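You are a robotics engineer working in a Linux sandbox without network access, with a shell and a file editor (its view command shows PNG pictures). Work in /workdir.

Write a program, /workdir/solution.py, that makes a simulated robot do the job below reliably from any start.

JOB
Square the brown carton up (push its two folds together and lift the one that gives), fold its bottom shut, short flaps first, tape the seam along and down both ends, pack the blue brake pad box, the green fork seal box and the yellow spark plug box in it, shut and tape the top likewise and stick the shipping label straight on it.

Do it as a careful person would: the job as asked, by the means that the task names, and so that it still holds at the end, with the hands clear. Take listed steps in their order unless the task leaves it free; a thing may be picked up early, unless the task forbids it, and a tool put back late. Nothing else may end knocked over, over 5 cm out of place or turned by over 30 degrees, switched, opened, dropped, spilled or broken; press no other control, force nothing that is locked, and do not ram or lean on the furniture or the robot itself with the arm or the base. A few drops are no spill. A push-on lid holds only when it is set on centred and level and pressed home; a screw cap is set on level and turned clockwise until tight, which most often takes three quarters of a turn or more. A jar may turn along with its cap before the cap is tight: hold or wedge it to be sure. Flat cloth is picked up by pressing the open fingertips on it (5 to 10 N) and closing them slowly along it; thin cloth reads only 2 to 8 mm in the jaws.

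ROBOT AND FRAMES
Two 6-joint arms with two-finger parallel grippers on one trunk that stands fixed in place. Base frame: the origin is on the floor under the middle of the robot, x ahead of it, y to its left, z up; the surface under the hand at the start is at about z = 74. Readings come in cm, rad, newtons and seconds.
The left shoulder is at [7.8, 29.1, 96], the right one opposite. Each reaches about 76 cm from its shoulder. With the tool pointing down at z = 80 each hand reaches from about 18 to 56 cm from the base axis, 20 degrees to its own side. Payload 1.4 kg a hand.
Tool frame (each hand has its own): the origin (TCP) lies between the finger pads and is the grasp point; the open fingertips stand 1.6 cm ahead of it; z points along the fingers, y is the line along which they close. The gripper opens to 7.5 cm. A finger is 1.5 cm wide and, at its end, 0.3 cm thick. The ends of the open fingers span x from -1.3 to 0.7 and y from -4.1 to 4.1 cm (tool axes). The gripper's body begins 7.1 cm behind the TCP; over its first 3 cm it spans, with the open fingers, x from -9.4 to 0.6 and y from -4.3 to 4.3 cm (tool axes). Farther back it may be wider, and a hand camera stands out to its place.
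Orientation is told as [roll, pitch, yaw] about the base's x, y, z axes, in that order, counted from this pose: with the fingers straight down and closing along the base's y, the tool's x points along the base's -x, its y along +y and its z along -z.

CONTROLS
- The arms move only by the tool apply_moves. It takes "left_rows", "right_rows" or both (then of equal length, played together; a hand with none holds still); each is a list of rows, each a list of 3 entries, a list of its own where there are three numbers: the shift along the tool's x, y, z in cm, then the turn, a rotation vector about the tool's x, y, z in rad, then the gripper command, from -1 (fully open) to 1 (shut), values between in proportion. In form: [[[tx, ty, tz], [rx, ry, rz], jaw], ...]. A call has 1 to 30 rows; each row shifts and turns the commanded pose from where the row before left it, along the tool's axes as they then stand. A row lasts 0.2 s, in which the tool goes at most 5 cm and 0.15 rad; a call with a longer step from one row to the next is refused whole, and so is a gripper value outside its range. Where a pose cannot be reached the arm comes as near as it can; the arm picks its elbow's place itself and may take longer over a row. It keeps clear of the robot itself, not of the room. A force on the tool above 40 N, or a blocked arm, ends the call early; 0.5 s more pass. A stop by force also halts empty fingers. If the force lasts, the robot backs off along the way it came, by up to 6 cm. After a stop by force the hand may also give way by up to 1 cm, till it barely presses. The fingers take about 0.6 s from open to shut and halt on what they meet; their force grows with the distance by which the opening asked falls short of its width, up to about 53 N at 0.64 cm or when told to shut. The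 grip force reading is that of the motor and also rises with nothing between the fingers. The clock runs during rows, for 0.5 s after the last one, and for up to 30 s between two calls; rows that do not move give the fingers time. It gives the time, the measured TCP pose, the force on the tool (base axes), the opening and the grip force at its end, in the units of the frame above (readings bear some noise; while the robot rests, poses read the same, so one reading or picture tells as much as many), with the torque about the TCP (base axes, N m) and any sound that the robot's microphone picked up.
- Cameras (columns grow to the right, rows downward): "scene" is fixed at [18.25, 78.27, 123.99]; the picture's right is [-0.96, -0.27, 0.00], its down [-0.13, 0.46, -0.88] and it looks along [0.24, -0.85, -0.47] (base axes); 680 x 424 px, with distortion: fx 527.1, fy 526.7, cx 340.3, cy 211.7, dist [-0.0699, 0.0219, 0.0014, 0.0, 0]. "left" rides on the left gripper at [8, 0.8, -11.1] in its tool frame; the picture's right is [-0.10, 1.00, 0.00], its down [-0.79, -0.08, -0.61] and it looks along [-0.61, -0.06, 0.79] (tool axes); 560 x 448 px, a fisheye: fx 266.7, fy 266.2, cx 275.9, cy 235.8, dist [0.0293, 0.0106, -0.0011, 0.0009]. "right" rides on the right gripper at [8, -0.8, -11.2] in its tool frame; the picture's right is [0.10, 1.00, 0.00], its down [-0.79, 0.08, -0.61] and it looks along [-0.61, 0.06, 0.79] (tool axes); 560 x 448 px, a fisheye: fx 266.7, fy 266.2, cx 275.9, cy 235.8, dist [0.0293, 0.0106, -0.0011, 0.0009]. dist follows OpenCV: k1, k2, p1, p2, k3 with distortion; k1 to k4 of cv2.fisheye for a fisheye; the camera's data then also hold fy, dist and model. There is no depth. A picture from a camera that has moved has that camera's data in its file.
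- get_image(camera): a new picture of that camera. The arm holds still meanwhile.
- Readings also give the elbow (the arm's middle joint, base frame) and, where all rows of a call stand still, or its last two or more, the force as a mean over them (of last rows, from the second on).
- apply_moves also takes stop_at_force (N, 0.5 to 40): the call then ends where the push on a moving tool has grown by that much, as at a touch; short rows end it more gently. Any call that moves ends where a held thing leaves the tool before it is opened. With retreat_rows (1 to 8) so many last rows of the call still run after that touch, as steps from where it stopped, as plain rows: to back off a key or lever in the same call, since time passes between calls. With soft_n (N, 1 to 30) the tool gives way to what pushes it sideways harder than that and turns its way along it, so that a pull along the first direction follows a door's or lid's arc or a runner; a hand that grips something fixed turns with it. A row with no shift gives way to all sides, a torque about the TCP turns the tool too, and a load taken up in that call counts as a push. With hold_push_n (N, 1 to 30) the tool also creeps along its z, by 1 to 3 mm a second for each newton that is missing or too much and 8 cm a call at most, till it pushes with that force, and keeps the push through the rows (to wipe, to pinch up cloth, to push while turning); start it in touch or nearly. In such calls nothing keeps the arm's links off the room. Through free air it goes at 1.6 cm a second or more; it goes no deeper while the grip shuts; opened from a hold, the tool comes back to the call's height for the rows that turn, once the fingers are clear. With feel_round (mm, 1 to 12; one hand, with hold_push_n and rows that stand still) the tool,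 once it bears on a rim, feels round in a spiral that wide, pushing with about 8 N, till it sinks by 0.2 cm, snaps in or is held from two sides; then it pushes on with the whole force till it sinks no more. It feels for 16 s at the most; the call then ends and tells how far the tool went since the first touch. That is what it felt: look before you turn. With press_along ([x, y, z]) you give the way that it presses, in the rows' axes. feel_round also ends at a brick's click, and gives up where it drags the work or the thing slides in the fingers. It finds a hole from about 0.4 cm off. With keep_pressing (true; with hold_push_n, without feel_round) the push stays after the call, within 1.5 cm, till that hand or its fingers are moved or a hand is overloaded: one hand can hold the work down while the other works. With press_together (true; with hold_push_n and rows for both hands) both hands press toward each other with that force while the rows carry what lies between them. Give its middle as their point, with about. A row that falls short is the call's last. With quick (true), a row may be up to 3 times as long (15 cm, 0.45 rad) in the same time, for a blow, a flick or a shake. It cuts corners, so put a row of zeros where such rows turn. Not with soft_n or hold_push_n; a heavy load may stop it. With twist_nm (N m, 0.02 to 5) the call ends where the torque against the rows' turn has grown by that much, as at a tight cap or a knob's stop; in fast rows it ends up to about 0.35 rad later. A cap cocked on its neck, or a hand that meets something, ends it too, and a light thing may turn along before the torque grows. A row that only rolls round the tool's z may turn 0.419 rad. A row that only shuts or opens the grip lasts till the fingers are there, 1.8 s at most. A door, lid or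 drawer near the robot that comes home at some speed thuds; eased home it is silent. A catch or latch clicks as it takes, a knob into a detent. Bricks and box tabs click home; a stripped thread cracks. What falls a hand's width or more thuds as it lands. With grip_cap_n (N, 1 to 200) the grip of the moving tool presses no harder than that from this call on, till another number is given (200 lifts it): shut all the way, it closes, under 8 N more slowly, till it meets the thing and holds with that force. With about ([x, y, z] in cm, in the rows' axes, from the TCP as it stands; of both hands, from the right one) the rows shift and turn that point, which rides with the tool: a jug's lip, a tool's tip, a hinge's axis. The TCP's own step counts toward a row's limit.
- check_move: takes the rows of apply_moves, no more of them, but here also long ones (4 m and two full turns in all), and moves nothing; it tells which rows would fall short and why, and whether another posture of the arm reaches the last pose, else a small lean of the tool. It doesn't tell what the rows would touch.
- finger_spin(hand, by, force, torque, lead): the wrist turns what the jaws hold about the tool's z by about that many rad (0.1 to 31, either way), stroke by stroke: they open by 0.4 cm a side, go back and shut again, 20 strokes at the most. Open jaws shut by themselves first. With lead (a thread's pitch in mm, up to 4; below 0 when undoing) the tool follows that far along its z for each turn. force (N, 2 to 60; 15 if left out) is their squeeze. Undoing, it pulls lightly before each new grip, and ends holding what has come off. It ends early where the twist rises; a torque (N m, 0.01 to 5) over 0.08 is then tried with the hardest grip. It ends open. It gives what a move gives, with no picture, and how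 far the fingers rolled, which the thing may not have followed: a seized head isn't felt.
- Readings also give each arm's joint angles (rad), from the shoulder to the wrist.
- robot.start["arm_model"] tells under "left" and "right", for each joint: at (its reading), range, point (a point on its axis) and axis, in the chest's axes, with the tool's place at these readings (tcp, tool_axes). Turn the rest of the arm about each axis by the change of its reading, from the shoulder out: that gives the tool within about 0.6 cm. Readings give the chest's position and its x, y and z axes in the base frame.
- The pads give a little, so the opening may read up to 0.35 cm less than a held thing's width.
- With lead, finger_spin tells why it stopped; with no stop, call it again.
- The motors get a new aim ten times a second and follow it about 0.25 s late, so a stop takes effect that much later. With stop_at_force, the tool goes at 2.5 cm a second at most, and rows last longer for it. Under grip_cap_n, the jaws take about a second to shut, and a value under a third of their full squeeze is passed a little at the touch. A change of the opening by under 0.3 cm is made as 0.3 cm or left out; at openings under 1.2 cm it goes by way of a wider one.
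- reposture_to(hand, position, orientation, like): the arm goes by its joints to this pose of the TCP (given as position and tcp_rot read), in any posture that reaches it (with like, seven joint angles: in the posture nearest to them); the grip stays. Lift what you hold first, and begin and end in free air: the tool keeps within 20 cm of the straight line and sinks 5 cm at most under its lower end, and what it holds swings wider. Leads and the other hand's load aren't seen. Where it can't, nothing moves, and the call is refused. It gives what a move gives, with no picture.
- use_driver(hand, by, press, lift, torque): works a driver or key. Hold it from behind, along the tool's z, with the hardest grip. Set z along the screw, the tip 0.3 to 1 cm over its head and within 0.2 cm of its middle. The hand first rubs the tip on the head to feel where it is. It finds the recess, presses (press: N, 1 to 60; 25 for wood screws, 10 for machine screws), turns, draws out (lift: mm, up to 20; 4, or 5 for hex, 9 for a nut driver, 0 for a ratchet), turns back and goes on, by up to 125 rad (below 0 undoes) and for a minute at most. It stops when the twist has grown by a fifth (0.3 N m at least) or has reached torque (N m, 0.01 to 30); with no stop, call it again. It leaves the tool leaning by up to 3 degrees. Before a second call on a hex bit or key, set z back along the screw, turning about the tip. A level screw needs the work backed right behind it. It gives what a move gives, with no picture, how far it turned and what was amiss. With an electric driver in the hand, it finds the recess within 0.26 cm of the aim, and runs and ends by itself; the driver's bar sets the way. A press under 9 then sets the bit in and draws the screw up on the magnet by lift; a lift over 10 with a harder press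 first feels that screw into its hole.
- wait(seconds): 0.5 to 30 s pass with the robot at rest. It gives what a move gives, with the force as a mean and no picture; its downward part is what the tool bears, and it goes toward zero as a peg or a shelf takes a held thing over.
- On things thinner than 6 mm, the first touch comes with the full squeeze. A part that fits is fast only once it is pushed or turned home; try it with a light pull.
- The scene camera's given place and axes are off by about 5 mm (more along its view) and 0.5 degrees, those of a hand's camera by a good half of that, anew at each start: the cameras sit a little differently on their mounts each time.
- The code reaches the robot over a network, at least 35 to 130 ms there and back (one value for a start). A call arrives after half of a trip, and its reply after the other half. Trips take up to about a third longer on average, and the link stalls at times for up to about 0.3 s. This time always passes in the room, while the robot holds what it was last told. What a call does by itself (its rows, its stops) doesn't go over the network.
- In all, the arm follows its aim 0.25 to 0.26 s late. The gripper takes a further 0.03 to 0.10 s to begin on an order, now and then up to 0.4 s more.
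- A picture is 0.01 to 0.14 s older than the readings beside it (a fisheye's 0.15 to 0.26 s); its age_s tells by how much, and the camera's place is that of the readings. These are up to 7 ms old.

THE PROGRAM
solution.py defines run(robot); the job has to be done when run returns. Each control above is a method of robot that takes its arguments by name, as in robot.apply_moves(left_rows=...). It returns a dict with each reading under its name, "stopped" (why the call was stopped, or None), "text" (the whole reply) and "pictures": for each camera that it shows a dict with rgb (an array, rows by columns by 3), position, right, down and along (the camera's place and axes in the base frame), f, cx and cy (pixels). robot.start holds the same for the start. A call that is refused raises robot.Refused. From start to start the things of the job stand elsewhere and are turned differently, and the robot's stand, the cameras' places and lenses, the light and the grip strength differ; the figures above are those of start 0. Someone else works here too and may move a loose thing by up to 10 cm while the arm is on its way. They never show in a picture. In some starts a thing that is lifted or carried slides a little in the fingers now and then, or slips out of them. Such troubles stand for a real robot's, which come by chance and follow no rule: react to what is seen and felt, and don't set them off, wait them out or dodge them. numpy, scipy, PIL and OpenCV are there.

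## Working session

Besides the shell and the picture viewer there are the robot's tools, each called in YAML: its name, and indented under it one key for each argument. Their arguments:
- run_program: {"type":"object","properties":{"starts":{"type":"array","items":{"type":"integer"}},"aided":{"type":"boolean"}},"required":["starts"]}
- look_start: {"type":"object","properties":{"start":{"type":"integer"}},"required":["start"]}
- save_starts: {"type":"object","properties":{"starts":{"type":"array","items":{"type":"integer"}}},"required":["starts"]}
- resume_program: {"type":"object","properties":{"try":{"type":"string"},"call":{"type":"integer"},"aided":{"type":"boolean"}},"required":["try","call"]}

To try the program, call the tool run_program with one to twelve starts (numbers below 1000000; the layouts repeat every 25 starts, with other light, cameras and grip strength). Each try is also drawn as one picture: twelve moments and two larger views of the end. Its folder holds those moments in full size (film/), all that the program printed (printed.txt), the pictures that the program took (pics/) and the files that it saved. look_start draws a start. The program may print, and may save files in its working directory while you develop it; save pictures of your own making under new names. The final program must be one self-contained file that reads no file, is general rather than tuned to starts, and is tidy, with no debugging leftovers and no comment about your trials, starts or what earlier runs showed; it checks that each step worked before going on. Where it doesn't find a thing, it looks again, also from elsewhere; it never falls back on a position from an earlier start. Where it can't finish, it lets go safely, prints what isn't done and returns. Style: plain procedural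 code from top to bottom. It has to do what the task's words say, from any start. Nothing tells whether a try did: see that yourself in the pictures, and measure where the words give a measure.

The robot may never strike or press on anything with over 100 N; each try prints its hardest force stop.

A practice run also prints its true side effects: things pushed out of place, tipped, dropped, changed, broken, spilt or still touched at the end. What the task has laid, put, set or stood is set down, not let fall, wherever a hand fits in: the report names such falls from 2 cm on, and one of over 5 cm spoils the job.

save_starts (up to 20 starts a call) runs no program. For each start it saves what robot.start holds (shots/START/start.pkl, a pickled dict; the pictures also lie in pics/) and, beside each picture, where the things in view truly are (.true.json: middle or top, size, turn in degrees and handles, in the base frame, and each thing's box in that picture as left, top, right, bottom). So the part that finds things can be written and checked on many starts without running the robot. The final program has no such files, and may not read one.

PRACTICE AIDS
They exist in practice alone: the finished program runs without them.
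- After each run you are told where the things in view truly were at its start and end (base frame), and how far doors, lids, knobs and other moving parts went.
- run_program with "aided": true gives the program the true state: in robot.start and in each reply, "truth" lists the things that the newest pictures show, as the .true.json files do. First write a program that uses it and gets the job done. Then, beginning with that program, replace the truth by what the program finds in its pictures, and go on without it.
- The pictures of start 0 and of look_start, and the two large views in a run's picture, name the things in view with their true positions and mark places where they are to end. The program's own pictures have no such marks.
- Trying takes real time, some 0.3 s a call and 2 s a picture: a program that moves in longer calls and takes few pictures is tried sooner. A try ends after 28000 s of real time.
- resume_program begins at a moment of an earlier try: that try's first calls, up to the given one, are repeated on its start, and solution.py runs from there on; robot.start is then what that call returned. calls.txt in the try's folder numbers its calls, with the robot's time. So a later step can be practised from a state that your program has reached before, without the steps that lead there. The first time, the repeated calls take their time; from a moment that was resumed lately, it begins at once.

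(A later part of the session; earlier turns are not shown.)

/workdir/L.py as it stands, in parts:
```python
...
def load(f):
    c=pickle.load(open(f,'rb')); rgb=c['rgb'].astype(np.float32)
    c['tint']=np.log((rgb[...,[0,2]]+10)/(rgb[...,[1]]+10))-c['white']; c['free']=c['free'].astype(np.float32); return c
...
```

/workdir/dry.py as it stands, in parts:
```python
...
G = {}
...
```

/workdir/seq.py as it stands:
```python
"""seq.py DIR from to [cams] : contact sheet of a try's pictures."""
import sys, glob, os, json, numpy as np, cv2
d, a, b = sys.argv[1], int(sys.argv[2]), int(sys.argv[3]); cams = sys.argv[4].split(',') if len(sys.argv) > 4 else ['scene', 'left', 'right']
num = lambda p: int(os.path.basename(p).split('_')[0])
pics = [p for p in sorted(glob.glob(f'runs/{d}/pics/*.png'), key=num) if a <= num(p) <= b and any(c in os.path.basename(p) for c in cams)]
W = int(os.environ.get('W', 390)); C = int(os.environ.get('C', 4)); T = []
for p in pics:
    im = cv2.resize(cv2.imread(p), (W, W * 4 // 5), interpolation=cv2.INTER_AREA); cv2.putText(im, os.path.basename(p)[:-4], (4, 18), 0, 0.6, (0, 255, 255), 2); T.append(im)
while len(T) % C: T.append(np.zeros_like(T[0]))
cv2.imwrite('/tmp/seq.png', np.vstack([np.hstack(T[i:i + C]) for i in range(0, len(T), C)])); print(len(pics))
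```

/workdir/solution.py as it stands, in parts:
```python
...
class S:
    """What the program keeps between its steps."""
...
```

```bash
cd /workdir; cat src/c_plan.py; grep -n -A8 "^94[0-9] \|^95[0-2] " runs/145_start722/calls.txt | head -0; awk '$1>=935 && $1<=955' runs/145_start722/calls.txt | tr '\n' ';'
```

```text
# ---------------------------------------------------------------- planning

ROBOT = [block((-15, 15.5), (-40, 40), (60, 89)), block((-8, 5), (-5, 5), (89, 170))]
SHOULDER = {"left": block((3, 9), (27, 33), (89, 98)), "right": block((3, 9), (-33, -27), (89, 98))}
PARK = {"left": (vec(27, 36, 100), tool(15, 15)), "right": (vec(27, -44, 100), tool(-25, 15))}


def filled(parts, step):
    """Points all through convex sets of points."""
    points = np.vstack([np.linspace(a, b, int(norm(b - a) / 0.7) + 2) for part in parts for i, a in enumerate(part) for b in part[:i]])
    return points[np.unique(np.round(points / step), axis=0, return_index=True)[1]]


@functools.lru_cache(None)
def skin(gap):
    """Points all over the hand, in the tool's axes."""
    parts = hand_parts((np.zeros(3), np.eye(3)), gap)
    return np.vstack([filled(parts[:2], 1.3), filled(parts[2:], 2.0), *parts])


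def figure(hand, goal, gap=None):
    """Points of the arm and the hand (as it is, or empty at this opening); the thickness at each; the room wanted round each;
    the margin to the joints' limits."""
    q, margin = solve(hand, goal)
    knees = skeleton(hand, q)
    gap, held = (max(S.gap[hand], opening(hand) * bool(S.thing[hand])), S.held[hand]) if gap is None else (gap, S.held[hand][:0])
    own = np.vstack([skin(round(gap, 1)), held])
    arm = np.vstack([np.linspace(a, b, n) for a, b, n in zip(knees, knees[1:], (9, 2, 9, 3, 2))])
    wanted = np.r_[np.clip((1.6 - own[:, 2]) / 7, 0.25, 1.5), np.full(len(arm), 2.0)]
    wanted[len(own) - len(held):len(own)] = 1.0
    return np.vstack([goal[0] + own @ goal[1].T, arm]), np.r_[np.zeros(len(own)), np.full(len(arm), 4.0)], wanted, margin


def other(hand):
    return HANDS[hand == "left"]


def surroundings(*but):
    return ROBOT + [b for name, blocks in S.room.items() if name not in but for b in blocks]


def ease(hand, goal, blocks, gap=None, beside=None, touching=False, berth=0.0):
    """How freely the arm stands at a pose: 1 or more is ample, below 0 it is out of reach or hits something.
    Where it is touching, the fingertips do not count. Where it is only passing, with a berth, the joints' limits do not."""
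    points, thick, wanted, margin = figure(hand, goal, gap)
    if margin < 0.03:
        return (margin - 0.03) * 10 - 1
    keep = wanted > 0.25 if touching else wanted > 0
    points, thick, wanted = points[keep], thick[keep], np.maximum(wanted[keep], berth)
    near = [b for b in blocks if norm(b[0] - goal[0]) < norm(b[2]) + 45] or ROBOT
    free = min(((clearance(points, near) - thick) / wanted).min(), (margin - 0.03) / 0.22 + 9 * (berth > 0),
               (clearance(points[thick == 0], [SHOULDER[hand]]).min() - 3.5) / 2.5)
    if beside is not None:
        mine, theirs = ((np.arange(len(t)) % 2 == 0) | (t > 0) for t in (thick, beside[1]))
        gaps = cdist(points[mine], beside[0][theirs]) - 1.5 * (thick[mine, None] + beside[1][theirs])
        free = min(free, gaps.min() / 2.5)
    return free


def choose(judge, middle, spread, tries=400, dear=0.1):
    """The numbers near middle for which the worst of the eases that judge yields is best, and that ease."""
    middle, spread, rng = np.array(middle, float), np.array(spread, float), np.random.default_rng(0)
    best, worth, worst = middle, -np.inf, None
    for k in range(tries):
        noise = spread * rng.normal(size=middle.shape) * (k > 0)
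        x = middle + noise if k < tries / 3 else best + noise * 0.08 ** (k / tries) * (rng.random(middle.shape) < 0.6)
        cost, low = dear * np.mean(((x - middle) / spread) ** 2), 1.0
        for value in judge(x) if low - cost > worth else ():
            low = min(low, value)
            if low - cost <= worth:
                break
        if low - cost > worth:
            best, worth, worst = x, low - cost, low
    return best, worst


def decide(what, judge, middle, spread, least=-0.3):
    x, worst = choose(judge, middle, spread)
    log("decide", what, x, round(float(worst), 2))
    if worst < least:
        raise Trouble(f"there is no room to {what}")
    return x


def mate(hand):
    return figure(other(hand), S.aim[other(hand)])


def plan(what, hand, pose_at, keys, blocks_at, gap_at, seeds, spread, beside_at=None):
    """Plan how a hand goes through pose_at(numbers, t), with numbers chosen at the keys of t, the first key first.
    The search begins at each of the seeds. Gives route(t)."""
    spread, (blocks_at, beside_at) = np.array(spread, float), map(functools.lru_cache(None), (blocks_at, beside_at or (lambda t: mate(hand))))
    free = lambda x, t: ease(hand, pose_at(x, t), blocks_at(t), gap_at(t), beside_at(t), touching=True)
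    low, found = -np.inf, None
    for first in sorted((choose(lambda x: [free(x, keys[0])], seed, spread, 200) for seed in seeds), key=lambda f: -f[1]):
        chosen, worst = {}, 1.0
        for t in keys:
            near = min(chosen, key=lambda k: abs(k - t), default=t)
            start = chosen.get(near, first[0])
            chosen[t], value = choose(lambda x: (free(*a) for a in ((x, t), ((x + start) / 2, (t + near) / 2))), start, spread / 1.5, 300)
            worst = min(worst, value)
        low, found = max((low, found), (worst, chosen), key=lambda f: f[0])
        if low > 0.7:
            break
    log("plan", what, round(float(low), 2), *[f"{t:.0f}:{found[t].round().astype(int).tolist()}" for t in sorted(found)])
    if low < -0.2:
        raise Trouble(f"there is no room to {what}")
    ts = sorted(found)
    return lambda t: pose_at(vec(*(np.interp(t, ts, column) for column in np.array([found[k] for k in ts]).T)), t)


def leaning(x):
    """Tool axes from a tilt about x, a tilt about y and a heading."""
    return turn((x[0], x[1], 0)) @ tool(x[2])


def find_ways(free, q0, q1, enough, most):
    """Lists of joint angles that lead from q0 to q1 with each measure of free(q) enough, or near the ends no less than there.
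    Unless the straight way is clear, two trees of random steps are grown till they meet, at most that many times."""
    e0, e1 = free(q0) - 0.05, free(q1) - 0.05
    fits = lambda q: np.all(free(q) >= np.minimum(enough, np.minimum(e0 + 3 * np.abs(q - q0).max(), e1 + 3 * np.abs(q - q1).max())))

    def clear(a, b):
        n = int(np.abs(b - a).max() / 0.06) + 2
        return all(fits(a + (b - a) * t) for t in sorted(np.arange(1, n) / n, key=lambda t: (t * 7.3) % 1))

    if clear(q0, q1):
        return [[q0, q1]]
    rng, trees, ways = np.random.default_rng(0), ([[q0]], [[q1]]), []
    for k in itertools.takewhile(lambda k: k < 1200 * (1 - len(ways) / most), itertools.count()):
        mine, theirs = trees[k % 2], trees[1 - k % 2]
        branch = mine[rng.integers(len(mine))]
        q = branch[-1] + rng.normal(size=6) * vec(0.2, 0.3, 0.25, 0.3, 0.3, 0.5) * rng.uniform(0.3, 1.6)
        if np.all((q > LIMITS[:, 0] + 0.1) & (q < LIMITS[:, 1] - 0.1)) and q[2] > CRANK + 0.3 and free(q).min() > enough and clear(branch[-1], q):
            mine.append(branch + [q])
            near = min(theirs, key=lambda b: norm(b[-1] - q))
            if clear(q, near[-1]):
                way = (mine[-1] + near[::-1])[::1 - 2 * (k % 2)]
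                for i in range(len(way) - 2, 0, -1):
                    if clear(way[i - 1], way[i + 1]):
                        del way[i]
                trees, ways = ([[q0]], [[q1]]), ways + [way]
    return ways


def travel(hand, goal, gap=None):
    """Go through free air to a pose by a short, low way round whatever stands between: by a wide berth if there is room for one."""
    blocks, beside = surroundings(), mate(hand)
    q0, (q1, margin) = solve(hand, S.aim[hand])[0], solve(hand, goal)
    if margin < 0.01:
        log("REACH", hand, q1, goal[0])
        raise Trouble(f"a place is out of the {hand} hand's reach")
    for berths, enough in (((0.25, 2.5), 1.15), ((0.25, 1.2), 1.15), ((0.25,), 0.5)):
        free = lambda q: vec(*(min(ease(hand, calibrated(hand, q, S.cal[hand]), blocks, g, beside, berth=b) for g in {None, gap}) for b in berths))
        ways = find_ways(free, q0, q1, enough, 8 if S.thing[hand] else 1)
        if ways:
            break
        log('   no way', hand, berths, free(q0), free(q1))
    else:
        raise Trouble(f"the {hand} hand finds no free way")
    paths = [[calibrated(hand, q, S.cal[hand]) for a, b in itertools.pairwise(way)
              for q in np.linspace(a, b, int(np.abs(b - a).max() / 0.075) + 3)[1:]] for way in ways]
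    path = min(paths, key=lambda path: norm(np.diff([p for p, _ in path], axis=0), axis=1).sum() + max(p[2] for p, _ in path))
    play({hand: path + [goal]}, gap=None if gap is None else {hand: gap})
    regain(hand)


def make_room(hand, *goals):
    """Park the other hand if it is in the way of these poses."""
    if min(ease(hand, goal, ROBOT, OPEN, mate(hand)) - ease(hand, goal, ROBOT, OPEN) for goal in goals) < -0.01:
        travel(other(hand), PARK[other(hand)])


def approach(hand, goal, gap=None, point=TIP):
    """Travel to a pose and come to rest there, ready to push with a point of the tool."""
    travel(hand, goal, gap)
    S.push[hand] = (np.zeros(3), point)
    settle(hand)


def empty_hands():
    """The hands that carry nothing, the one that reaches farther across first."""
    return sorted((hand for hand in HANDS if not S.thing[hand]), key=lambda hand: side_of(hand) * (S.aim[hand][0][1] + 15))


def let_go():
    """Where a hand is near something: stop pushing, open it if it carries nothing, and draw it back a little."""
    near = [hand for hand in HANDS if np.any(S.push[hand][0]) or ease(hand, pose(hand), surroundings()[len(ROBOT):], berth=5) < 1]
    for hand in sorted(near, key=opening, reverse=True):
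        with contextlib.suppress(Trouble):
            p, R = pose(hand)
            move(n=4, push={hand: np.zeros(3)}, gap={} if S.thing[hand] else {hand: min(OPEN, opening(hand) + 2)}, **{hand: (p, R)})
            ways = [(p + far * unit(way), R) for far in (5, 2.5) for way in (-R[:, 2], EZ - R[:, 2], EZ, EZ - EX)]
            move(v=1, **{hand: max(ways, key=lambda goal: min(0.3, ease(hand, goal, surroundings("carton"), None, mate(hand), berth=0.25)))})


def attempt(step, *args, tries=4):
    """Do a step; where it goes wrong, let go and begin it afresh."""
    for left in reversed(range(tries)):
        try:
            log("==", step.__name__, *[a for a in args if np.ndim(a) == 0] if not any(isinstance(a, tuple) for a in args) else "")
            return step(*args)
        except Trouble as trouble:
            log("TROUBLE", trouble)
            let_go()
            if not left:
                raise
            for hand in empty_hands() if left < tries - 1 else ():
                with contextlib.suppress(Trouble):
                    travel(hand, PARK[hand])


def foremost(normal, R, gap=0.0):
    """The point of the fingertips that first meets a face (tool axes)."""
    corners = TIP + np.array([(x, y * (gap / 2 + 0.3), 0) for x in (-0.8, 0.8) for y in (-1, 1)])
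    heights = corners @ R.T @ normal
    weights = np.exp((heights.min() - heights) / 0.15)
    return weights @ corners / weights.sum()


def fingertips(place, normal, R, gap=0.0):
    """The pose in which the fingertips touch a face at a place."""
    return at(place, R, foremost(normal, R, gap))
935 1690.1 s get_image;936 1697.0 s apply_moves;937 1698.0 s apply_moves;938 1698.0 s get_image;939 1700.1 s apply_moves;940 1701.0 s apply_moves;941 1702.0 s apply_moves;942 1702.9 s apply_moves;943 1705.2 s apply_moves;944 1706.4 s apply_moves;945 1707.5 s apply_moves;946 1713.4 s apply_moves;947 1714.1 s reposture_to;948 1714.9 s reposture_to;949 1716.1 s apply_moves;950 1721.5 s apply_moves;951 1722.2 s apply_moves;952 1722.4 s get_image;953 1722.5 s get_image;954 1722.6 s get_image;955 1728.2 s apply_moves;
```

```bash
cd /workdir; cat src/b_arm.py; cat dry.py | head -70
```

```text
# ---------------------------------------------------------------- the arms

LIMITS = np.array([[-2.583, 3.019], [-1.536, 2.059], [0.035, 3.054], [-1.536, 1.536], [0.035, 3.107], [-2.059, 2.059]])
UPPER, FORE, CRANK = 26.4, math.hypot(24.5, 6.0), math.atan2(6.0, 24.5)
STIFFNESS = vec(80, 80, 80, 10, 10, 10)                     # of the motors, N m per rad
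FLEX = np.radians([0.05, 0.045, 0.08, 0.32, 0.6, 0.5])      # behind the motors, rad per N m
BACKLASH = np.radians([0.16, 0.08, 0.04, 0.03, 0.08, 0.09])
SAG = np.radians([0, -0.1, -0.2, 0, 0, 0])
TIP = vec(-0.2, 0, 1.6)
OPEN = 7.5


class S:
    """What the program keeps between its steps."""
    robot = last = None
    cal = {}    # per camera: errors of the arm's base (6), its joints (6) and the camera's mount (6)
    cmd = {}    # pose last commanded, as the motors count it
    aim = {}    # true pose last wanted
    lag = {}    # side of each joint's friction band, -1 to 1
    trim = {}   # joint offsets that make up for what is left of the sag
    push = {}   # force that the hand is to exert, and where (tool axes)
    load = {}   # weight that the hand carries, and where (tool axes)
    gap = {}    # opening last asked for
    held = {}   # points of what the hand carries (tool axes)
    thing = {}  # name of what the hand carries
    room = {}   # blocks of each thing to keep clear of
    white = {}  # tint of the bench in each camera
    eye = {}    # a picture by each hand's camera, for planning where to look from
    spot = {}   # x, y and heading of each loose thing where it was last seen or set down
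    size = {}   # length, width and height of each box as it lies
    lost = set(HANDS)       # the hands whose commanded pose is not known for sure
    heard = []  # sounds since the list was last emptied
    grip = None             # where and how the carried thing is held
    up = 1                  # whether the tape gun lies the right way up (1) or overturned (-1)
    place = shape = None    # the carton's pose; its corner angle and the angles of its lower and upper flaps


def side_of(hand):
    return 1 if hand == "left" else -1


def fk(hand, q):
    """Tool pose as the motors count it, and the six joints' points and axes."""
    s = side_of(hand)
    p, R, points, axes = vec(6, 30 * s, 96), np.eye(3), [], []
    for axis, angle, link in zip((-s * EZ, EY, EY, EY, s * EX, s * EZ), np.degrees(q) - (0, 0, 90, 90, 90, 0),
                                 ((2, 0, 0), (0, 0, UPPER), (24.5, 0, 6), (0, 0, -7.4), (0, 0, 0), (-4.4, 0, -16.63))):
        points.append(p)
        axes.append(R @ axis)
        R = R @ turn(axis * angle)
        p = p + R @ link
    return p, R @ DOWN, np.array(points), np.array(axes)


def ik(hand, p, R):
    """Joint angles for a pose as the motors count it, and their margin to the limits (below 0: out of reach)."""
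    s = side_of(hand)
    w = p - R @ vec(4.4, 0, 16.63) - vec(6, 30 * s, 96)
    yaw = math.atan2(w[1], w[0])
    M = rot(EZ, -deg(yaw)) @ R @ DOWN
    pitch, side, roll = math.atan2(M[0, 2], M[2, 2]), -math.asin(np.clip(M[1, 2], -1, 1)), math.atan2(M[1, 0], M[1, 1])
    r, h = math.hypot(w[0], w[1]) - 2 + 7.4 * math.sin(pitch), w[2] + 7.4 * math.cos(pitch)
    d = math.hypot(r, h)
    bend = math.acos(np.clip((d * d - UPPER**2 - FORE**2) / (2 * UPPER * FORE), -1, 1))
    lift = math.atan2(r, h) - math.atan2(FORE * math.sin(bend), UPPER + FORE * math.cos(bend))
    q = vec(-s * yaw, lift, bend + CRANK, pitch - lift - bend - CRANK + math.pi, math.pi / 2 + s * side, s * roll)
    return q, min(np.min(q - LIMITS[:, 0]), np.min(LIMITS[:, 1] - q), (UPPER + FORE - d) / 10, (math.hypot(w[0], w[1]) - 3) / 15)


def torques(hand, q, force, point):
    """Joint torques (N m) of a force at a point of the tool."""
    p, R, points, axes = fk(hand, q)
    return (np.cross(p + R @ point - points, force) * axes).sum(1) / 100


def weight(hand, q):
    """Joint torques (N m) of the arm's own weight."""
    p, R, points, axes = fk(hand, q)
    masses = [(1.47, points[1:3].mean(0), 2), (0.98, points[2:4].mean(0), 3), (0.47, points[3], 3),
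              (0.4, points[4], 4), (0.8, p + R @ vec(-3, 0, -9), 6)]
    return sum((np.cross(c - points, -0.0981 * m * EZ) * axes).sum(1) * (np.arange(6) < n) for m, c, n in masses)


def friction(q):
    """How far each joint trails its aim; it grows with the weight that the joint bears."""
    fore, hand = math.sin(q[1] + q[2] - CRANK), math.sin(q[1] + q[2] + q[3] - math.pi)
    return np.radians([0.38, 0.3 + 0.11 * abs(6.2 * math.sin(q[1]) + 5.2 * fore - 1.1 * hand), 0.8, 0.6 + 0.5 * abs(hand), 0.75, 0.65])


def effort(hand, q, push=None):
    """Joint torques that the hand's push and its load call for."""
    force, point = S.push[hand] if push is None else push
    return torques(hand, q, force, point) + torques(hand, q, S.load[hand][0] * EZ, S.load[hand][1])


def bent(hand, q):
    """Motor angles plus the give of the parts behind the motors."""
    return q + FLEX * (weight(hand, q) - effort(hand, q)) - BACKLASH * S.lag[hand]


def calibrated(hand, q, cal):
    """True tool pose for joint angles q."""
    p, R = fk(hand, q + np.radians(cal[6:12]))[:2]
    base, tilt = vec(6, 30 * side_of(hand), 96), turn(cal[3:6])
    return base + cal[:3] + tilt @ (p - base), tilt @ R


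def solve(hand, goal):
    """Joint angles for a true tool pose, and their margin to the limits."""
    cal = S.cal[hand]
    base, tilt = vec(6, 30 * side_of(hand), 96), turn(cal[3:6])
    q, margin = ik(hand, base + tilt.T @ (goal[0] - cal[:3] - base), tilt.T @ goal[1])
    q = q - np.radians(cal[6:12])
    return q, min(margin, np.min(q - LIMITS[:, 0]), np.min(LIMITS[:, 1] - q))


def reading(hand, reply=None):
    reply = reply or S.last
    return np.array(reply[hand + "_position"], float), Rotation.from_euler("xyz", reply[hand + "_tcp_rot"]).as_matrix() @ DOWN


def joints(hand):
    return bent(hand, ik(hand, *reading(hand))[0])


def pose(hand):
    return calibrated(hand, joints(hand), S.cal[hand])


def where(hand, point=TIP):
    p, R = pose(hand)
    return p + R @ point


def opening(hand):
    return S.last[hand + "_finger_gap"]


def hand_parts(goal, gap):
    """The hand as convex sets of points: two fingers, the body, the wrist and the camera."""
    def cuts(*rows):
        return np.array([(x, y, z) for z, xs, ys in rows for x in xs for y in ys], float)
    g, w = gap / 2, 5.9 - 0.15 * gap
    finger = cuts((1.6, (-1.0, 0.6), (g, g + 0.3)), (-1, (-2.6, 0.7), (g, g + 0.75)), (-6.6, (-8.0, 0.7), (g, g + 2.6)))
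    parts = [finger, finger * (1, -1, 1), cuts((-7.1, (-9.4, 0.6), (-w, w)), (-10.1, (-9.4, 0.6), (-w, w))),
             cuts((-10, (-7.4, -1.4), (-3, 3)), (-19.5, (-7.4, -1.4), (-3, 3))),
             cuts((-9.8, (7.3, 10.5), (-2.3, 2.3)), (-13.5, (-1.4, 10.5), (-2.3, 2.3)))]
    return [goal[0] + part @ goal[1].T for part in parts]


def skeleton(hand, q):
    """The arm as a line through its shoulder, elbow, crank and two wrist joints to the wrist's motor."""
    points, axes = fk(hand, q)[2:]
    crank = points[2] + rot(axes[2], deg(CRANK) - 90) @ (points[3] - points[2]) * 6 / FORE
    return np.array([*points[1:3], crank, *points[3:5], points[4] + 7 * side_of(hand) * axes[4] + 0.2 * (points[3] - points[4])])


def arm_parts(hand):
    """The arm's links as convex sets of points."""
    points = skeleton(hand, joints(hand) + np.radians(S.cal[hand][6:12])) + S.cal[hand][:3]
    ball = 4.6 * np.vstack([np.eye(3), -np.eye(3), unit(np.array(np.meshgrid(*[(-1, 1)] * 3)).reshape(3, -1).T)])
    return [np.vstack([a + ball, b + ball]) for a, b in zip(points, points[1:])]


# ---------------------------------------------------------------- moving

def resync(hand):
    """Take the measured pose as the commanded one."""
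    S.lag[hand], S.trim[hand], S.push[hand] = np.zeros(6), np.zeros(6), (np.zeros(3), TIP)
    S.cmd[hand], S.aim[hand] = reading(hand), pose(hand)


def regain(*hands):
    """Rows count from the commanded pose; where that is in doubt, send the arm to the pose that it is taken to be."""
    for hand in sorted(S.lost.intersection(hands)):
        p, R = S.cmd[hand]
        with contextlib.suppress(S.robot.Refused):
            S.last = S.robot.reposture_to(hand=hand, position=p.tolist(), orientation=Rotation.from_matrix(R @ DOWN).as_euler("xyz").tolist(),
                                          like=list(S.last[hand + "_joint angles"]))
            S.lost.discard(hand); log_reply()
        log('regain', hand, hand not in S.lost, trail(hand))


def carry(hand, name, points=np.zeros((0, 3)), load=(0.0, TIP)):
    S.thing[hand], S.held[hand], S.load[hand] = name, points, load


def begin(robot):
    S.robot, S.last = robot, robot.start
    S.cal["scene"] = np.zeros(18)
    for hand in HANDS:
        S.cal[hand] = np.r_[0, 0, 0, 0, -1.0, np.zeros(13)]
        S.gap[hand] = min(OPEN, opening(hand))
        carry(hand, None)
        resync(hand)


def commands(hand, path, push):
    """Commanded poses for a path of true ones: each joint is aimed past its friction, sag and load."""
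    (before, room), (f0, point) = solve(hand, S.aim[hand]), S.push[hand]
    forces = push if np.ndim(push) == 2 else np.linspace(f0, f0 if push is None else push, len(path) + 1)[1:]
    solved = [solve(hand, goal) for goal in path]
    if min(margin for _, margin in solved) < min(0.005, room - 0.02):
        log("REACH", hand, *min(((q, m, g[0]) for (q, m), g in zip(solved, path)), key=lambda s: s[1]))
        raise Trouble(f"a place is out of the {hand} hand's reach")
    out = []
    for (q, _), force in zip(solved, forces):
        S.push[hand] = (force, point)
        S.lag[hand] = np.clip(S.lag[hand] + (q - before) / rad(0.25), -1, 1)
        S.trim[hand] = S.trim[hand] * np.exp(-np.abs(q - before) / rad(8))
        before = q
        c = 2 * q - bent(hand, q) + S.lag[hand] * friction(q) + SAG + S.trim[hand] + effort(hand, q) / STIFFNESS
        c = np.clip(c, LIMITS[:, 0] + 0.01, LIMITS[:, 1] - 0.01)
        c[2] = max(c[2], CRANK + 0.12)
        out.append(fk(hand, c)[:2])
    S.aim[hand] = path[-1]
    return out


def leading(hand, goal, force):
    """The pose to aim for so that the soft arm stands at goal and its fingertips exert a force."""
    q = solve(hand, goal)[0]
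    return calibrated(hand, q + torques(hand, q, force, TIP) * (1 / STIFFNESS + FLEX), S.cal[hand])


def bearable(hand, goal, force, lead=7.5):
    """The force, cut down so that the arm does not count as blocked for trailing its aim at the end of a call."""
    return force * min(1, lead / norm(leading(hand, goal, force)[0] - goal[0]))


def play(paths, push=None, gap=None, lenient=0, **options):
    """Run a path of true poses for one hand or both, going over to the given pushes and openings.
    If lenient, it goes on that many times after a stop that has left the hands on their way, pushing a little less."""
    push, gap = push or {}, gap or {}
    n = max(len(path) for path in paths.values())
    aims = {h: (path + [path[-1]] * n)[:n] for h, path in paths.items()}
    gaps = {h: np.linspace(S.gap[h], gap.get(h, S.gap[h]), n + 1)[1:] for h in paths}
    cmds = {h: commands(h, aims[h], push.get(h)) for h in paths}
    S.gap.update(gap)
    rows, owners = {h: [] for h in paths}, []
    for i in range(n):
        k = max(steps(S.cmd[h], cmds[h][i], 4.85, 8.3) for h in paths)
        owners += [i] * k
        for h in paths:
            for q, Q in line(S.cmd[h], cmds[h][i], k):
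                p, R = S.cmd[h]
                t, w = (R.T @ (q - p)).round(2), np.radians(turn_of(R.T @ Q)).round(3)
                t, w = t * (norm(t) > 0.045), w * (norm(w) > 0.0025)
                rows[h].append([t.tolist(), w.tolist(), float(1 - 2 * gaps[h][i] / OPEN)])
                S.cmd[h] = (p + R @ t, R @ turn(np.degrees(w)))
    # An arm that trails its command by much at the end of a call counts as blocked, so calls end where it trails little.
    trails, cuts = [max(6.0, *(norm(cmds[h][i][0] - aims[h][i][0]) for h in paths)) for i in owners], [0]
    while len(owners) - cuts[-1] > 30:
        cuts.append(min(range(cuts[-1] + 30, cuts[-1] + 10, -1), key=lambda k: round(trails[k - 1])))
    for k, end in itertools.pairwise(cuts + [len(owners)]):
        S.last = S.robot.apply_moves(**{h + "_rows": r[k:end] for h, r in rows.items()}, **options)
        log_reply()
        S.heard += re.findall(r"rip|snap|thud", "".join(re.findall(r"heard.*", S.last["text"])))
        short = np.array(re.findall(r"short by ([\d.]+) cm and ([\d.]+) rad", S.last["text"]), float).reshape(-1, 2)
        S.lost.update(paths if len(short) else ())
        stop = S.last["stopped"] or "out of reach" * bool((short > (2.0 if lenient else 0.9, 0.07)).any())
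        if stop:
            row = re.search(r"row (\d+)", stop)
            reached, wanted = owners[:k + int(row.group(1)) if row else end][-1], dict(S.push)
            ahead = {h: aims[h][reached:] if h in paths else [S.aim[h]] for h in HANDS}
            for h in HANDS:
                if h in paths and S.thing[h] and "left the tool" in stop:
                    S.spot[S.thing[h]], lenient = vec(*where(h)[:2], 0), 0
                    carry(h, None)
                resync(h)
                S.lost.add(h)
            regain(*HANDS)
            if not (lenient and row) or max(norm(pose(h)[0] - ahead[h][0][0]) for h in HANDS) > 3.5:
                raise Trouble("a move was " + stop)
            S.push.update({h: (0.85 * force, point) for h, (force, point) in wanted.items()})
            return play({h: ahead[h] + ahead[h][-1:] for h in HANDS}, lenient=lenient - 1, **options)


def move(v=4.0, n=1, push=None, gap=None, lenient=0, **goals):
    """Go in a straight line, at v cm a row and in at least n rows."""
    n = max(n, *(steps(S.aim[h], goal, v, min(6.5, 2 + 2 * v)) for h, goal in goals.items()))
    play({h: line(S.aim[h], goal, n) for h, goal in goals.items()}, push, gap, lenient)


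def swing(gap=None, **goals):
    """Go through free air by the joints."""
    ends = {h: (solve(h, S.aim[h])[0], solve(h, goal)[0]) for h, goal in goals.items()}
    n = max(int(np.abs(b - a).max() / 0.085) + 2 for a, b in ends.values())
    play({h: [calibrated(h, a + (b - a) * i / n, S.cal[h]) for i in range(1, n)] + [goals[h]] * 2
          for h, (a, b) in ends.items()}, gap=gap)
    regain(*goals)


def stay(*hands, n=3, push=None, gap=None, **options):
    play({h: [S.aim[h]] * n for h in hands}, push, gap, **options)


def settle(*hands, tol=0.15, rounds=3):
    """Trim away what the hands have fallen short of their aims."""
    for _ in range(rounds):
        todo = [h for h in hands if norm(pose(h)[0] - S.aim[h][0]) > tol or norm(turn_of(pose(h)[1].T @ S.aim[h][1])) > 6 * tol]
        if not todo:
            return
        for h in todo:
            short = solve(h, S.aim[h])[0] - joints(h)
            off = np.abs(short) > np.radians([0.12, 0.12, 0.15, 0.25, 0.25, 0.5])
            S.trim[h] = np.where(off & (S.lag[h] * np.sign(short) > 0.9), S.trim[h] + 0.8 * short, S.trim[h])
            S.lag[h] = np.where(off, np.sign(short), S.lag[h])
        stay(*todo, n=2)


def rest(seconds):
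    S.last = S.robot.wait(seconds=seconds)


def miss(hand):
    """How far the point that pushes is from where it should be."""
    return where(hand, S.push[hand][1]) - within(S.aim[hand], *S.push[hand][1])


def shut(hand, force, thinnest, thickest):
    """Close the fingers; is something of this thickness between them?"""
    stay(hand, n=7, gap={hand: 0}, grip_cap_n=force)
    stay(hand)
    return thinnest <= opening(hand) <= thickest
"""dry.py [start]: run solution.py on an ideal kinematic stand-in, to catch typos and reach errors"""
import re, time, sys, pickle, json, runpy, os, base64, numpy as np, traceback
from scipy.spatial.transform import Rotation
DIR = os.environ.get('DRY', '/tmp/dry'); os.makedirs(DIR, exist_ok=True)
G = {}
exec(compile(open(os.environ.get('SOL', '/workdir/solution.py')).read(), '/workdir/solution.py', 'exec'), G)
class Robot:
    class Refused(Exception): pass
    def __init__(s, k):
        s.start = pickle.load(open(f'/workdir/shots/{k % 25}/start.pkl', 'rb'))
        T = {}
        for c in ('scene', 'left', 'right'):
            for t in json.load(open(f'/workdir/shots/{k % 25}/pics/000_{c}.true.json'))['things']: T[t['name']] = t
        s.start['truth'] = list(T.values())
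        s.r = {k: v for k, v in s.start.items() if k != 'pictures'}
        s.P = {h: G['reading'](h, s.r) for h in ('left', 'right')}
        s.P0 = dict(s.P)
        if 'CHECKPOINT' in G:
            s.P = dict(pickle.loads(base64.b64decode(G['CHECKPOINT']))[1]['cmd'])
            for h in s.P: s.put(h); s.start.update(s.r)
        s.n = 0
    def put(s, h):
        p, R = s.P[h]
        s.r[h + '_position'], s.r[h + '_tcp_rot'] = p, Rotation.from_matrix(R @ G['DOWN']).as_euler('xyz')
    def apply_moves(s, left_rows=None, right_rows=None, **k):
        s.n += 1
        for h, rows in (('left', left_rows), ('right', right_rows)):
            if rows is None: continue
            assert 1 <= len(rows) <= 30
            p, R = s.P[h]
            for t, w, j in rows:
                assert np.linalg.norm(t) <= 5 and np.linalg.norm(w) <= 0.15 and -1 <= j <= 1, (t, w, j)
                p, R = p + R @ np.array(t), R @ Rotation.from_rotvec(w).as_matrix()
            s.P[h] = p, R; s.put(h)
            if not (j > 0.999 and S.thing.get(h)): s.r[h + '_finger_gap'] = (1 - j) * 3.75
        s.r['time'] += 0.5 + 0.2 * len(left_rows or right_rows)
        s.r['text'] = ''
        return dict(s.r)
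    def reposture_to(s, hand, position, orientation, like):
        s.P[hand] = np.array(position), Rotation.from_euler('xyz', orientation).as_matrix() @ G['DOWN']; s.put(hand); return dict(s.r)
    def wait(s, seconds): return dict(s.r)
    def get_image(s, camera):
        return dict(pictures={camera: s.start['pictures'][camera]})
S = G['S']; vec = G['vec']
def fake_calibrate():
    for h in ('left', 'right'): G['learn_eye'](G['develop'](h, S.last['pictures'][h]))
    G['swing'](**G['PARK']); T = G['truth'](); c = T.get('brown carton') or T['left top flap']
    return np.array([*c['centre'][:2], 0.0]) - (0 if 'size' in c else np.array([8.5, 3.5, 0]))
G['calibrate'] = fake_calibrate
def named(n): return [t for k, t in G['truth']().items() if k.startswith(n)][0]
def f_box(cams, n, *a, **k): return S.spot[n] if n in S.spot else vec(*named(n)['centre'][:2], named(n)['yaw'] % 180)
def f_tray(*a): y = named('yellow'); return vec(*y['centre'][:2], 74.7), G['rot'](G['EZ'], y['yaw'] + 89), vec(12, 8, 0.7)
def f_gun(cams, z): return S.spot['gun'] if 'gun' in S.spot else vec(S.place[0][0] + 17, S.place[0][1] + 7.5 - 44, -8), 1
G.update(find_box=f_box, find_tray=f_tray, find_gun=f_gun, find_label=lambda *a: vec(*named('shipping')['centre'][:2], named('shipping')['yaw'] + 90),
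         find_carton=lambda cams, place, shape, *a: (place, shape, 1.0), refine=lambda cams, f, b, x, *a, **k: (x, 1.0), keep=lambda *a: 0, hued=lambda *a: 0,
         look=lambda n: None, th=lambda *a: 0, shut=lambda h, f, a, b: G['stay'](h, gap={h: 0}) or S.last.update({h + '_finger_gap': (a + b) / 2}) or S.robot.r.r.update({h + '_finger_gap': (a + b) / 2}) or True)
if os.path.exists('/workdir/dry_more.py'): exec(open('/workdir/dry_more.py').read())
_pose = G['pose']
G['pose'] = lambda h: G['S'].aim.get(h) or _pose(h)
os.chdir(DIR)
for k in (sys.argv[1:] or ['0']):
    if os.path.exists('log.txt'): os.remove('log.txt')
    r = Robot(int(k)); [d.clear() for d in (S.aim, S.room, S.spot)]; t0 = time.time()
    try:
        G['run'](r); print(k, 'ok', r.n, 'cpu %.0f' % (time.time() - t0), [l.strip() for l in open('log.txt') if l.startswith('TROUBLE') or l.startswith('decide') and float(l.split()[-1]) < 0.45 or l.startswith('plan') and float(re.search(r' (-?[.\d]+) ', l).group(1)) < 0.45])
    except Exception as e:
        tb = traceback.extract_tb(e.__traceback__)
        print(k, 'FAIL', repr(e), [t.name + ':%d' % t.lineno for t in tb[2:]], flush=True)
        os.system('grep -B2 -m1 -e REACH -e TROUBLE log.txt | cut -c1-150')
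```

```bash
cd /workdir; W=320 C=5 python3 seq.py 145_start714 1100 1300 right; awk '$1>=1060' runs/145_start714/calls.txt | awk '{printf "%s:%s%s ", $1, $2, substr($4,1,1)}'; python3 - <<'EOF'
import json,glob,os,numpy as np
d='runs/145_start714/pics'
num = lambda p: int(os.path.basename(p).split('_')[0])
print()
for p in sorted(glob.glob(d+'/*right.json'),key=num):
    if 1100<num(p):
        c=json.load(open(p)); print(num(p), np.round(c['position']), np.round(c['along'],1))
EOF
```

```text
13
1060:2035.2a 1061:2036.2a 1062:2036.3g 1063:2038.4a 1064:2039.5a 1065:2040.5a 1066:2042.7a 1067:2043.9a 1068:2045.1a 1069:2048.1a 1070:2048.9r 1071:2049.8r 1072:2054.6a 1073:2055.4a 1074:2055.5g 1075:2060.7a 1076:2060.8g 1077:2062.9a 1078:2063.9a 1079:2064.9a 1080:2068.2a 1081:2069.5a 1082:2070.7a 1083:2074.2a 1084:2075.1r 1085:2075.9r 1086:2077.1a 1087:2081.4a 1088:2084.8a 1089:2085.7a 1090:2085.8g 1091:2091.0a 1092:2091.8a 1093:2091.9g 1094:2099.4a 1095:2100.5a 1096:2101.5a 1097:2102.5a 1098:2105.4a 1099:2106.2r 1100:2107.1r 1101:2109.2a 1102:2110.0r 1103:2110.8r 1104:2112.0a 1105:2113.8a 1106:2114.6r 1107:2115.4r 1108:2116.8a 1109:2118.7a 1110:2122.9a 1111:2124.2a 1112:2128.0a 1113:2128.8a 1114:2128.9g 1115:2135.6a 1116:2136.6a 1117:2137.8a 1118:2138.8a 1119:2141.7a 1120:2142.5r 1121:2143.3r 1122:2145.2a 1123:2146.1r 1124:2146.9r 1125:2148.1a 1126:2152.7a 1127:2154.2a 1128:2155.8a 1129:2160.7a 1130:2161.5a 1131:2161.6g 1132:2164.2a 1133:2165.0a 1134:2165.1g 1135:2172.6a 1136:2175.3a 1137:2176.1r 1138:2176.9r 1139:2178.9a 1140:2179.7r 1141:2180.5r 1142:2181.7a 1143:2186.4a 1144:2187.8a 1145:2189.4a 1146:2194.5a 1147:2195.3a 1148:2195.4g 1149:2198.0a 1150:2198.8a 1151:2198.9g 1152:2206.9a 1153:2207.9a 1154:2209.0a 1155:2211.9a 1156:2212.7r 1157:2213.5r 1158:2215.4a 1159:2216.2r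 1160:2217.1r 1161:2219.0a 1162:2219.8r 1163:2220.6r 1164:2222.1a 1165:2223.7a 1166:2224.9a 1167:2229.8a 1168:2233.9a 1169:2234.7a 1170:2234.8g 1171:2241.4a 1172:2242.4a 1173:2243.4a 1174:2244.5a 1175:2247.2a 1176:2248.0r 1177:2248.8r 1178:2250.9a 1179:2251.8r 1180:2252.6r 1181:2254.3a 1182:2255.1r 1183:2255.9r 1184:2257.3a 1185:2259.0a 1186:2260.2a 1187:2265.3a 1188:2269.0a 1189:2269.8a 1190:2269.9g 1191:2276.7a 1192:2279.7a 1193:2280.5r 1194:2281.3r 1195:2283.2a 1196:2284.0r 1197:2284.8r 1198:2286.8a 1199:2287.6r 1200:2288.4r 1201:2289.8a 1202:2291.9a 
1101 [ 32. -58. 104.] [ 0.7 -0.4 -0.5]
1106 [ 28. -75.  90.] [ 0.8  0.4 -0.4]
1119 [ 26. -54. 104.] [ 0.4 -0.6 -0.7]
1121 [ 30. -77.  90.] [ 0.9  0.3 -0.4]
1135 [ 30. -54. 103.] [ 0.4 -0.6 -0.7]
1138 [ 21. -63. 109.] [ 0.8  0.2 -0.6]
1159 [ 38. -59. 101.] [ 0.9 -0.  -0.5]
1176 [ 43. -63. 104.] [ 0.7  0.3 -0.7]
1180 [ 25. -68. 105.] [ 0.8  0.2 -0.5]
1194 [ 43. -63. 103.] [ 0.7  0.4 -0.7]
1197 [ 23. -69. 107.] [ 0.8  0.2 -0.6]
1216 [ 39. -60. 101.] [ 0.9 -0.1 -0.5]
1236 [ 37. -60. 101.] [ 0.9 -0.3 -0.3]
```

View /tmp/seq.png

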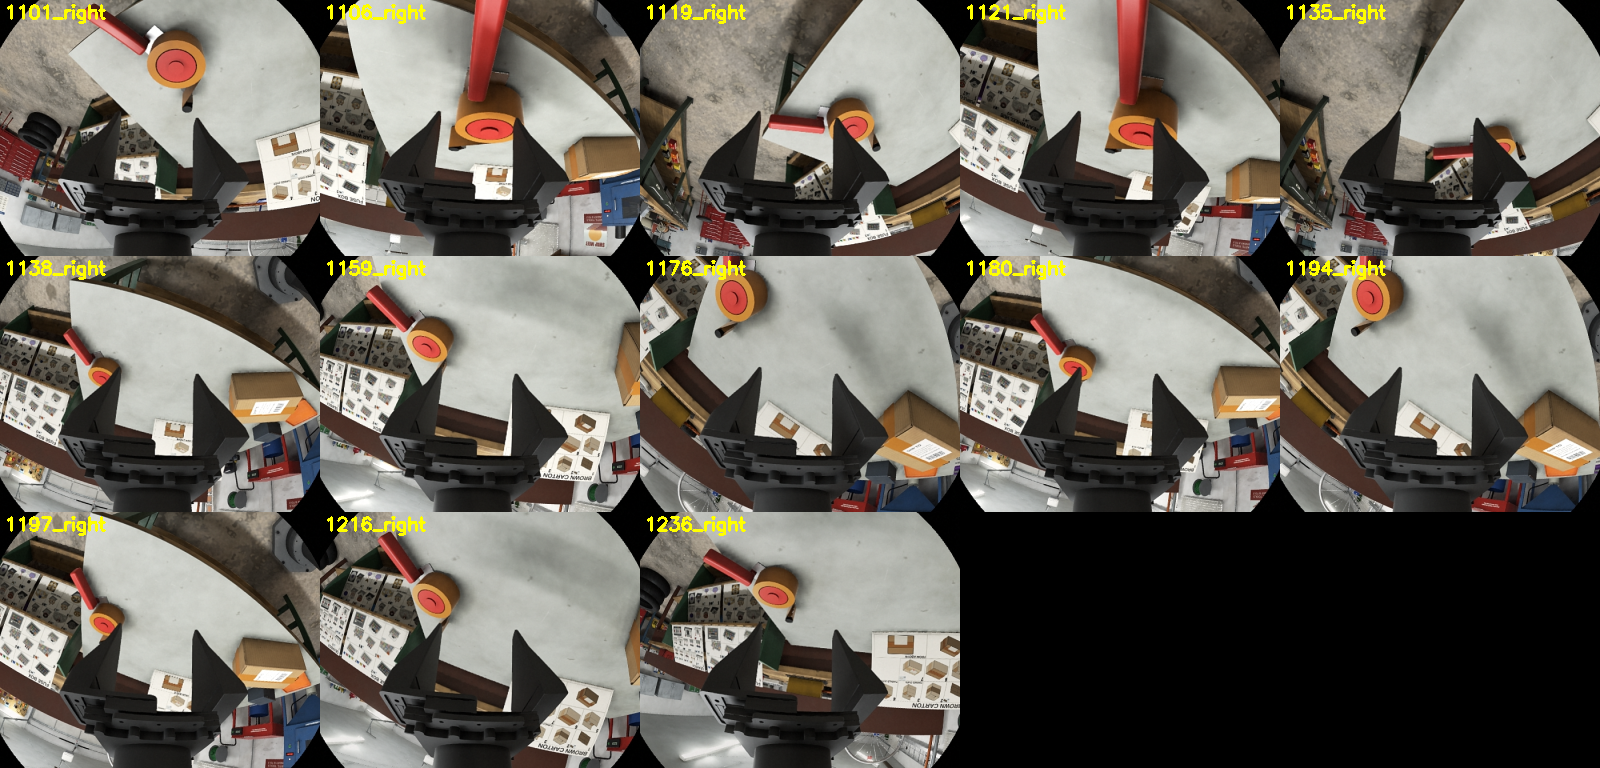

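```bash
cd /workdir; cat L.py | head -50; cat go.sh mk.sh drysome.sh; cat dev/p1.py; sed -n 1,200p src/z_dev.py | grep -n "def " 
```

```text
import glob, json
for _f in sorted(glob.glob('/workdir/src/*.py')): exec(compile(open(_f).read(), _f, 'exec'))
def log(*a): print(*a)
def load(f):
    c=pickle.load(open(f,'rb')); rgb=c['rgb'].astype(np.float32)
    c['tint']=np.log((rgb[...,[0,2]]+10)/(rgb[...,[1]]+10))-c['white']; c['free']=c['free'].astype(np.float32); return c
def draw(c,blocks,col=(0,255,0),im=None,k=2):
    if im is None: im=cv2.resize(c['rgb'][:,:,::-1],None,fx=k,fy=k,interpolation=cv2.INTER_CUBIC)
    P,T=edge_points(blocks,edge_samples(blocks,0.4))
    i,px,n=outline(c,blocks,P,T)
    for p in px: cv2.circle(im,tuple(np.round((p+0.5)*k-0.5).astype(int)),1,col,-1)
    return im
def cams_of(run):
    d=glob.glob(f'/workdir/runs/{run}*')[0]; out={}
    with open(d+'/cams.pkl','rb') as f:
        while True:
            try: c=pickle.load(f)
            except EOFError: break
            out[c['n']]=dict(c,dir=d)
    return out
def full(c):
    import os
    c=dict(c); rgb=cv2.imdecode(c['png'],1); c['rgb']=rgb; rgb=rgb.astype(np.float32)
    c['tint']=np.log((rgb[...,[0,2]]+10)/(rgb[...,[1]]+10))-c['white']; c['free']=np.unpackbits(c['free']).reshape(rgb.shape[:2]).astype(np.float32)
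    for k,v in c['state'].items(): setattr(S,k,v)
    return c
#!/bin/bash
# go.sh [run/ck_name.pkl | -] [stop] [extra dev files]
ck=$1; stop=$2; shift 2
if [ "$ck" = "-" ]; then ./mk.sh dev/p1.py "$@"; else f=$(ls runs/${ck%%:*}*/ck_${ck##*:}.pkl | head -1); ./mk.sh -c $f dev/p1.py "$@"; echo "FROM = '${ck##*:}'" >> solution.py; dirname $f; fi
echo "STOP = '$stop'" >> solution.py
#!/bin/bash
# mk.sh [-c checkpoint.pkl] files...
ck=""; if [ "$1" = "-c" ]; then ck=$2; shift 2; fi
cat src/[a-y]_*.py src/z_dev.py > solution.py
if [ -n "$ck" ]; then echo "CHECKPOINT = '$(base64 -w0 $ck)'" >> solution.py; python3 -c "import pickle;print('resume at call',pickle.load(open('$ck','rb'))[0])"; fi
cat "$@" >> solution.py; python3 -m py_compile solution.py
#!/bin/bash
# drysome.sh k... : dry-run some layouts on two cores
printf '%s\n' "$@" | xargs -P2 -I{} sh -c 'DRY=/tmp/dry{} OMP_NUM_THREADS=1 python3 dry.py {} | cut -c1-${W:-300}; cp /tmp/dry{}/log.txt /tmp/dry_{}.txt'

NAMES = 'ready square stand folded taped upright blue green yellow topfolded toptaped label home'.split()


def run(robot):
    todo = dict(zip(NAMES, [s for _, s in JOB] + [tidy_up])); names = NAMES
    if 'CHECKPOINT' in globals():
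        restore(robot); S.spot.setdefault('corner', S.spot['flat'] - (15, 63, 0)); names = names[names.index(FROM) + 1:]
    else:
        begin(Counter(robot))
    for name in names:
        try:
            todo[name]()
        except Trouble as t:
            log('FAILED', name, t); print('FAILED', name, t); return
        checkpoint(name)
        if name == globals().get('STOP'): return
8:def log(*a):
14:    def __init__(s, robot, n=0):
16:    def __getattr__(s, k):
18:        def g(*a, **kw):
24:def trail(h):
28:def log_reply():
35:def truth(reply=None):
39:def th(tag, hands=HANDS, point=TIP):
48:def checkpoint(name, **extra):
54:def restore(robot):
62:def shot(name, tag):
69:def keep(cam, tag):
74:def dev_carton(place, shape):
83:def look(name):
93:def lab(tag, hands=HANDS):
```

```bash
cd /workdir; sed -n '/^def checkpoint/,/^def [a-z]*(/p; /^def restore/,/^$/p' src/z_dev.py; grep -n "^GUN\|^TABLE\|^LONG" src/*.py; grep -n -A16 "^GUN = " src/d_find.py | head -30; grep -n -A22 "^def find_gun" src/d_find.py; grep -n -A22 "^def watch" src/*.py | cut -d- -f3-
```

```text
def checkpoint(name, **extra):
    st = {k: v for k, v in vars(S).items() if not k.startswith('__') and k not in ('robot', 'last')}
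    pickle.dump((S.robot.n, st, extra), open(f'ck_{name}.pkl', 'wb'))
    log('checkpoint', name, 'call', S.robot.n)


def restore(robot):
def restore(robot):
    n, st, extra = pickle.loads(base64.b64decode(CHECKPOINT))
    for k, v in st.items():
        setattr(S, k, v)
    S.robot, S.last = Counter(robot, n), robot.start
    return extra

src/c_see.py:5:TABLE = 74.0
src/c_see.py:253:LONG, WIDE, BOARD, FLAP = 22.0, 15.0, 0.35, 7.5
src/d_find.py:6:GUN = [block((-15.7, -5.1), (0.6, 11.1), (-2.9, 2.9)), block((-6, 1.2), (-1.2, 3.5), (-2.9, 2.9)), block((-29.4, -15), (1.9, 4.5), (-1.6, 1.6))]
src/d_find.py:8:GUN_RED = [block((-29.3, -16.7), (2.15, 4.25), (-1.35, 1.35))] + [(HUB, rot(EZ, a), vec(3.7, 0.72, 0.05)) for a in np.arange(0, 180, 22.5)]
src/g_tape.py:8:GUN_POINTS = filled([corners(b) for b in GUN], 2.0)
6:GUN = [block((-15.7, -5.1), (0.6, 11.1), (-2.9, 2.9)), block((-6, 1.2), (-1.2, 3.5), (-2.9, 2.9)), block((-29.4, -15), (1.9, 4.5), (-1.6, 1.6))]
7-HUB, GUN_HIGH = vec(-10.4, 5.85, 2.4), TABLE + 2.9
8-GUN_RED = [block((-29.3, -16.7), (2.15, 4.25), (-1.35, 1.35))] + [(HUB, rot(EZ, a), vec(3.7, 0.72, 0.05)) for a in np.arange(0, 180, 22.5)]
9-PLATE = block((-17.7, -5), (1, 7), (2.6, 2.9))
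10-# Each box's hue, sizes and weight.
11-BOXES = {"blue": (133, vec(9.5, 5.0, 2.8), 1.7), "green": (-151, vec(7.5, 5.6, 2.6), 0.8), "yellow": (-85, vec(9.0, 2.6, 2.6), 0.6)}
12-TRAY_FLOOR, LABEL_HIGH, LABEL = TABLE + 0.4, TABLE + 7.5, vec(11.4, 7.6)
13-
14-
15-def refine(cams, fields, blocks, x, z, reaches=(12, 8, 5, 3, 3), step=0.8, hiding=()):
16-    """x, y and heading of a thing that stands level, and the best share of its outline that a picture shows there."""
17-    x, shares = fit(lambda x: (carried(upright(*x, z), blocks), cams), x, vec(*x), (1.5, 1.5, 8), fields, reaches, step, hiding)
18-    return x, shares.max()
19-
20-
21-def around(x, y, reach):
22-    return x - reach, x + reach, y - reach, y + reach
38:def find_gun(cam, zone):
39-    """x, y and heading of the gun on the bench and which way up it lies, or None."""
40-    red = hued(cam, RED, 17)
41-    (x, y, yaw), score = best_match([plan_view([cam], [red], TABLE + 3.8, zone)], lambda a, b: [rectangle(a, b, (13, 3), 1.5)], 9, range(0, 180, 5))
42-
43-    def showing(x, part):
44-        px = project(cam, filled([corners(*carried(upright(*x, GUN_HIGH), [part]))], 1.0))
45-        return (sample(red, px) * sample(cam["free"], px)).sum() / (sample(cam["free"], px).sum() + 1)
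46-
47-    for up, hub, least in ((1, (HUB, np.eye(3), vec(2, 2, 0)), 0.7), (-1, (HUB * (1, -1.4, 1), np.eye(3), vec(4, 2, 0)), 0.04)):
48-        both = [vec(*within(upright(x, y, a, 0), 22.8, -3.2 * up, 0)[:2], a) for a in (yaw, yaw - 180)]
49-        found, share = fit_gun(cam, max(both, key=lambda x: showing(x, hub)), up, (20, 12, 8, 5, 3, 3))
50-        log("gun", up, found, round(float(score), 2), round(float(share), 2), round(float(showing(found, hub)), 2))
51-        if share > 0.45 and showing(found, hub) > least and (up > 0 or score > 0.45 and share > 0.55):
52-            return found, up
53-    return None
54-
55-
56-def find_tray(cams, zone):
57-    """The block that the tray and the boxes in it take up."""
58-    X, Y, value, seen = plan_view(cams, [hued(cam, ORANGE, 12) for cam in cams], TABLE + 1.2, zone)
59-    count, parts, stats, _ = cv2.connectedComponentsWithStats(np.uint8(seen & (value > 0.5)))
60-    if count < 2 or stats[1:, 4].max() < 300:
src/c_see.py:124:def watch(hand, points, *how):
    """Go to a vantage and take a picture."""
    travel(hand, vantage(hand, points, *how), OPEN)
    stay(hand, n=1)
    return look(hand)


def likeness(cam, colour):
    """1 where the picture has this colour, falling to 0 at the bench's grey and as far off in any other way."""
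    d = cam["tint"] - np.float32(colour)
    way = unit(colour).astype(np.float32)
    return np.clip(1 - np.hypot(d @ way, 1.5 * (d @ (way[::-1] * np.float32((1, -1))))) / norm(colour), 0, 0.8).astype(np.float32) / 0.8


def hued(cam, hue, width=22):
    """1 where the picture has a strong colour of this hue."""
    a, b = cam["tint"][..., 0], cam["tint"][..., 1]
    off = np.abs(wrap(np.degrees(np.arctan2(b, a)) - hue))
    return (np.clip((width - off) / 10 + 0.5, 0, 1) * np.clip((np.hypot(a, b) - 0.15) / 0.25, 0, 1)).astype(np.float32)


def edge_samples(blocks, step):
    """Points on the blocks' edges: block number, place in half sizes, and the axis that the edge runs along."""
```

```bash
cd /workdir; cat >> dry_more.py <<'EOF'

if os.environ.get('PATHS'):
    _play = G['play']
    def rec_play(paths, *a, **k):
        for h, path in paths.items():
            if S.thing.get(h) and len(path) > 3:
                pts = S.held[h]
                with open('paths.pkl', 'ab') as f:
                    pickle.dump((S.thing[h], h, [p + R @ S.load[h][1] for p, R in path], [(p + pts @ R.T)[:, 2].min() if len(pts) else 0 for p, R in path], dict(S.spot), S.place, sys._getframe(1).f_code.co_name), f)
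        return _play(paths, *a, **k)
    G['play'] = rec_play
EOF
./go.sh - home; cp solution.py /tmp/sol_dev.py; rm -f /tmp/dry*/paths.pkl; (PATHS=1 SOL=/tmp/sol_dev.py ./drysome.sh 22 14 0 17 6 12 > /tmp/p1.txt 2>&1 &); ./go.sh - ready
```

```text
(no output)
```

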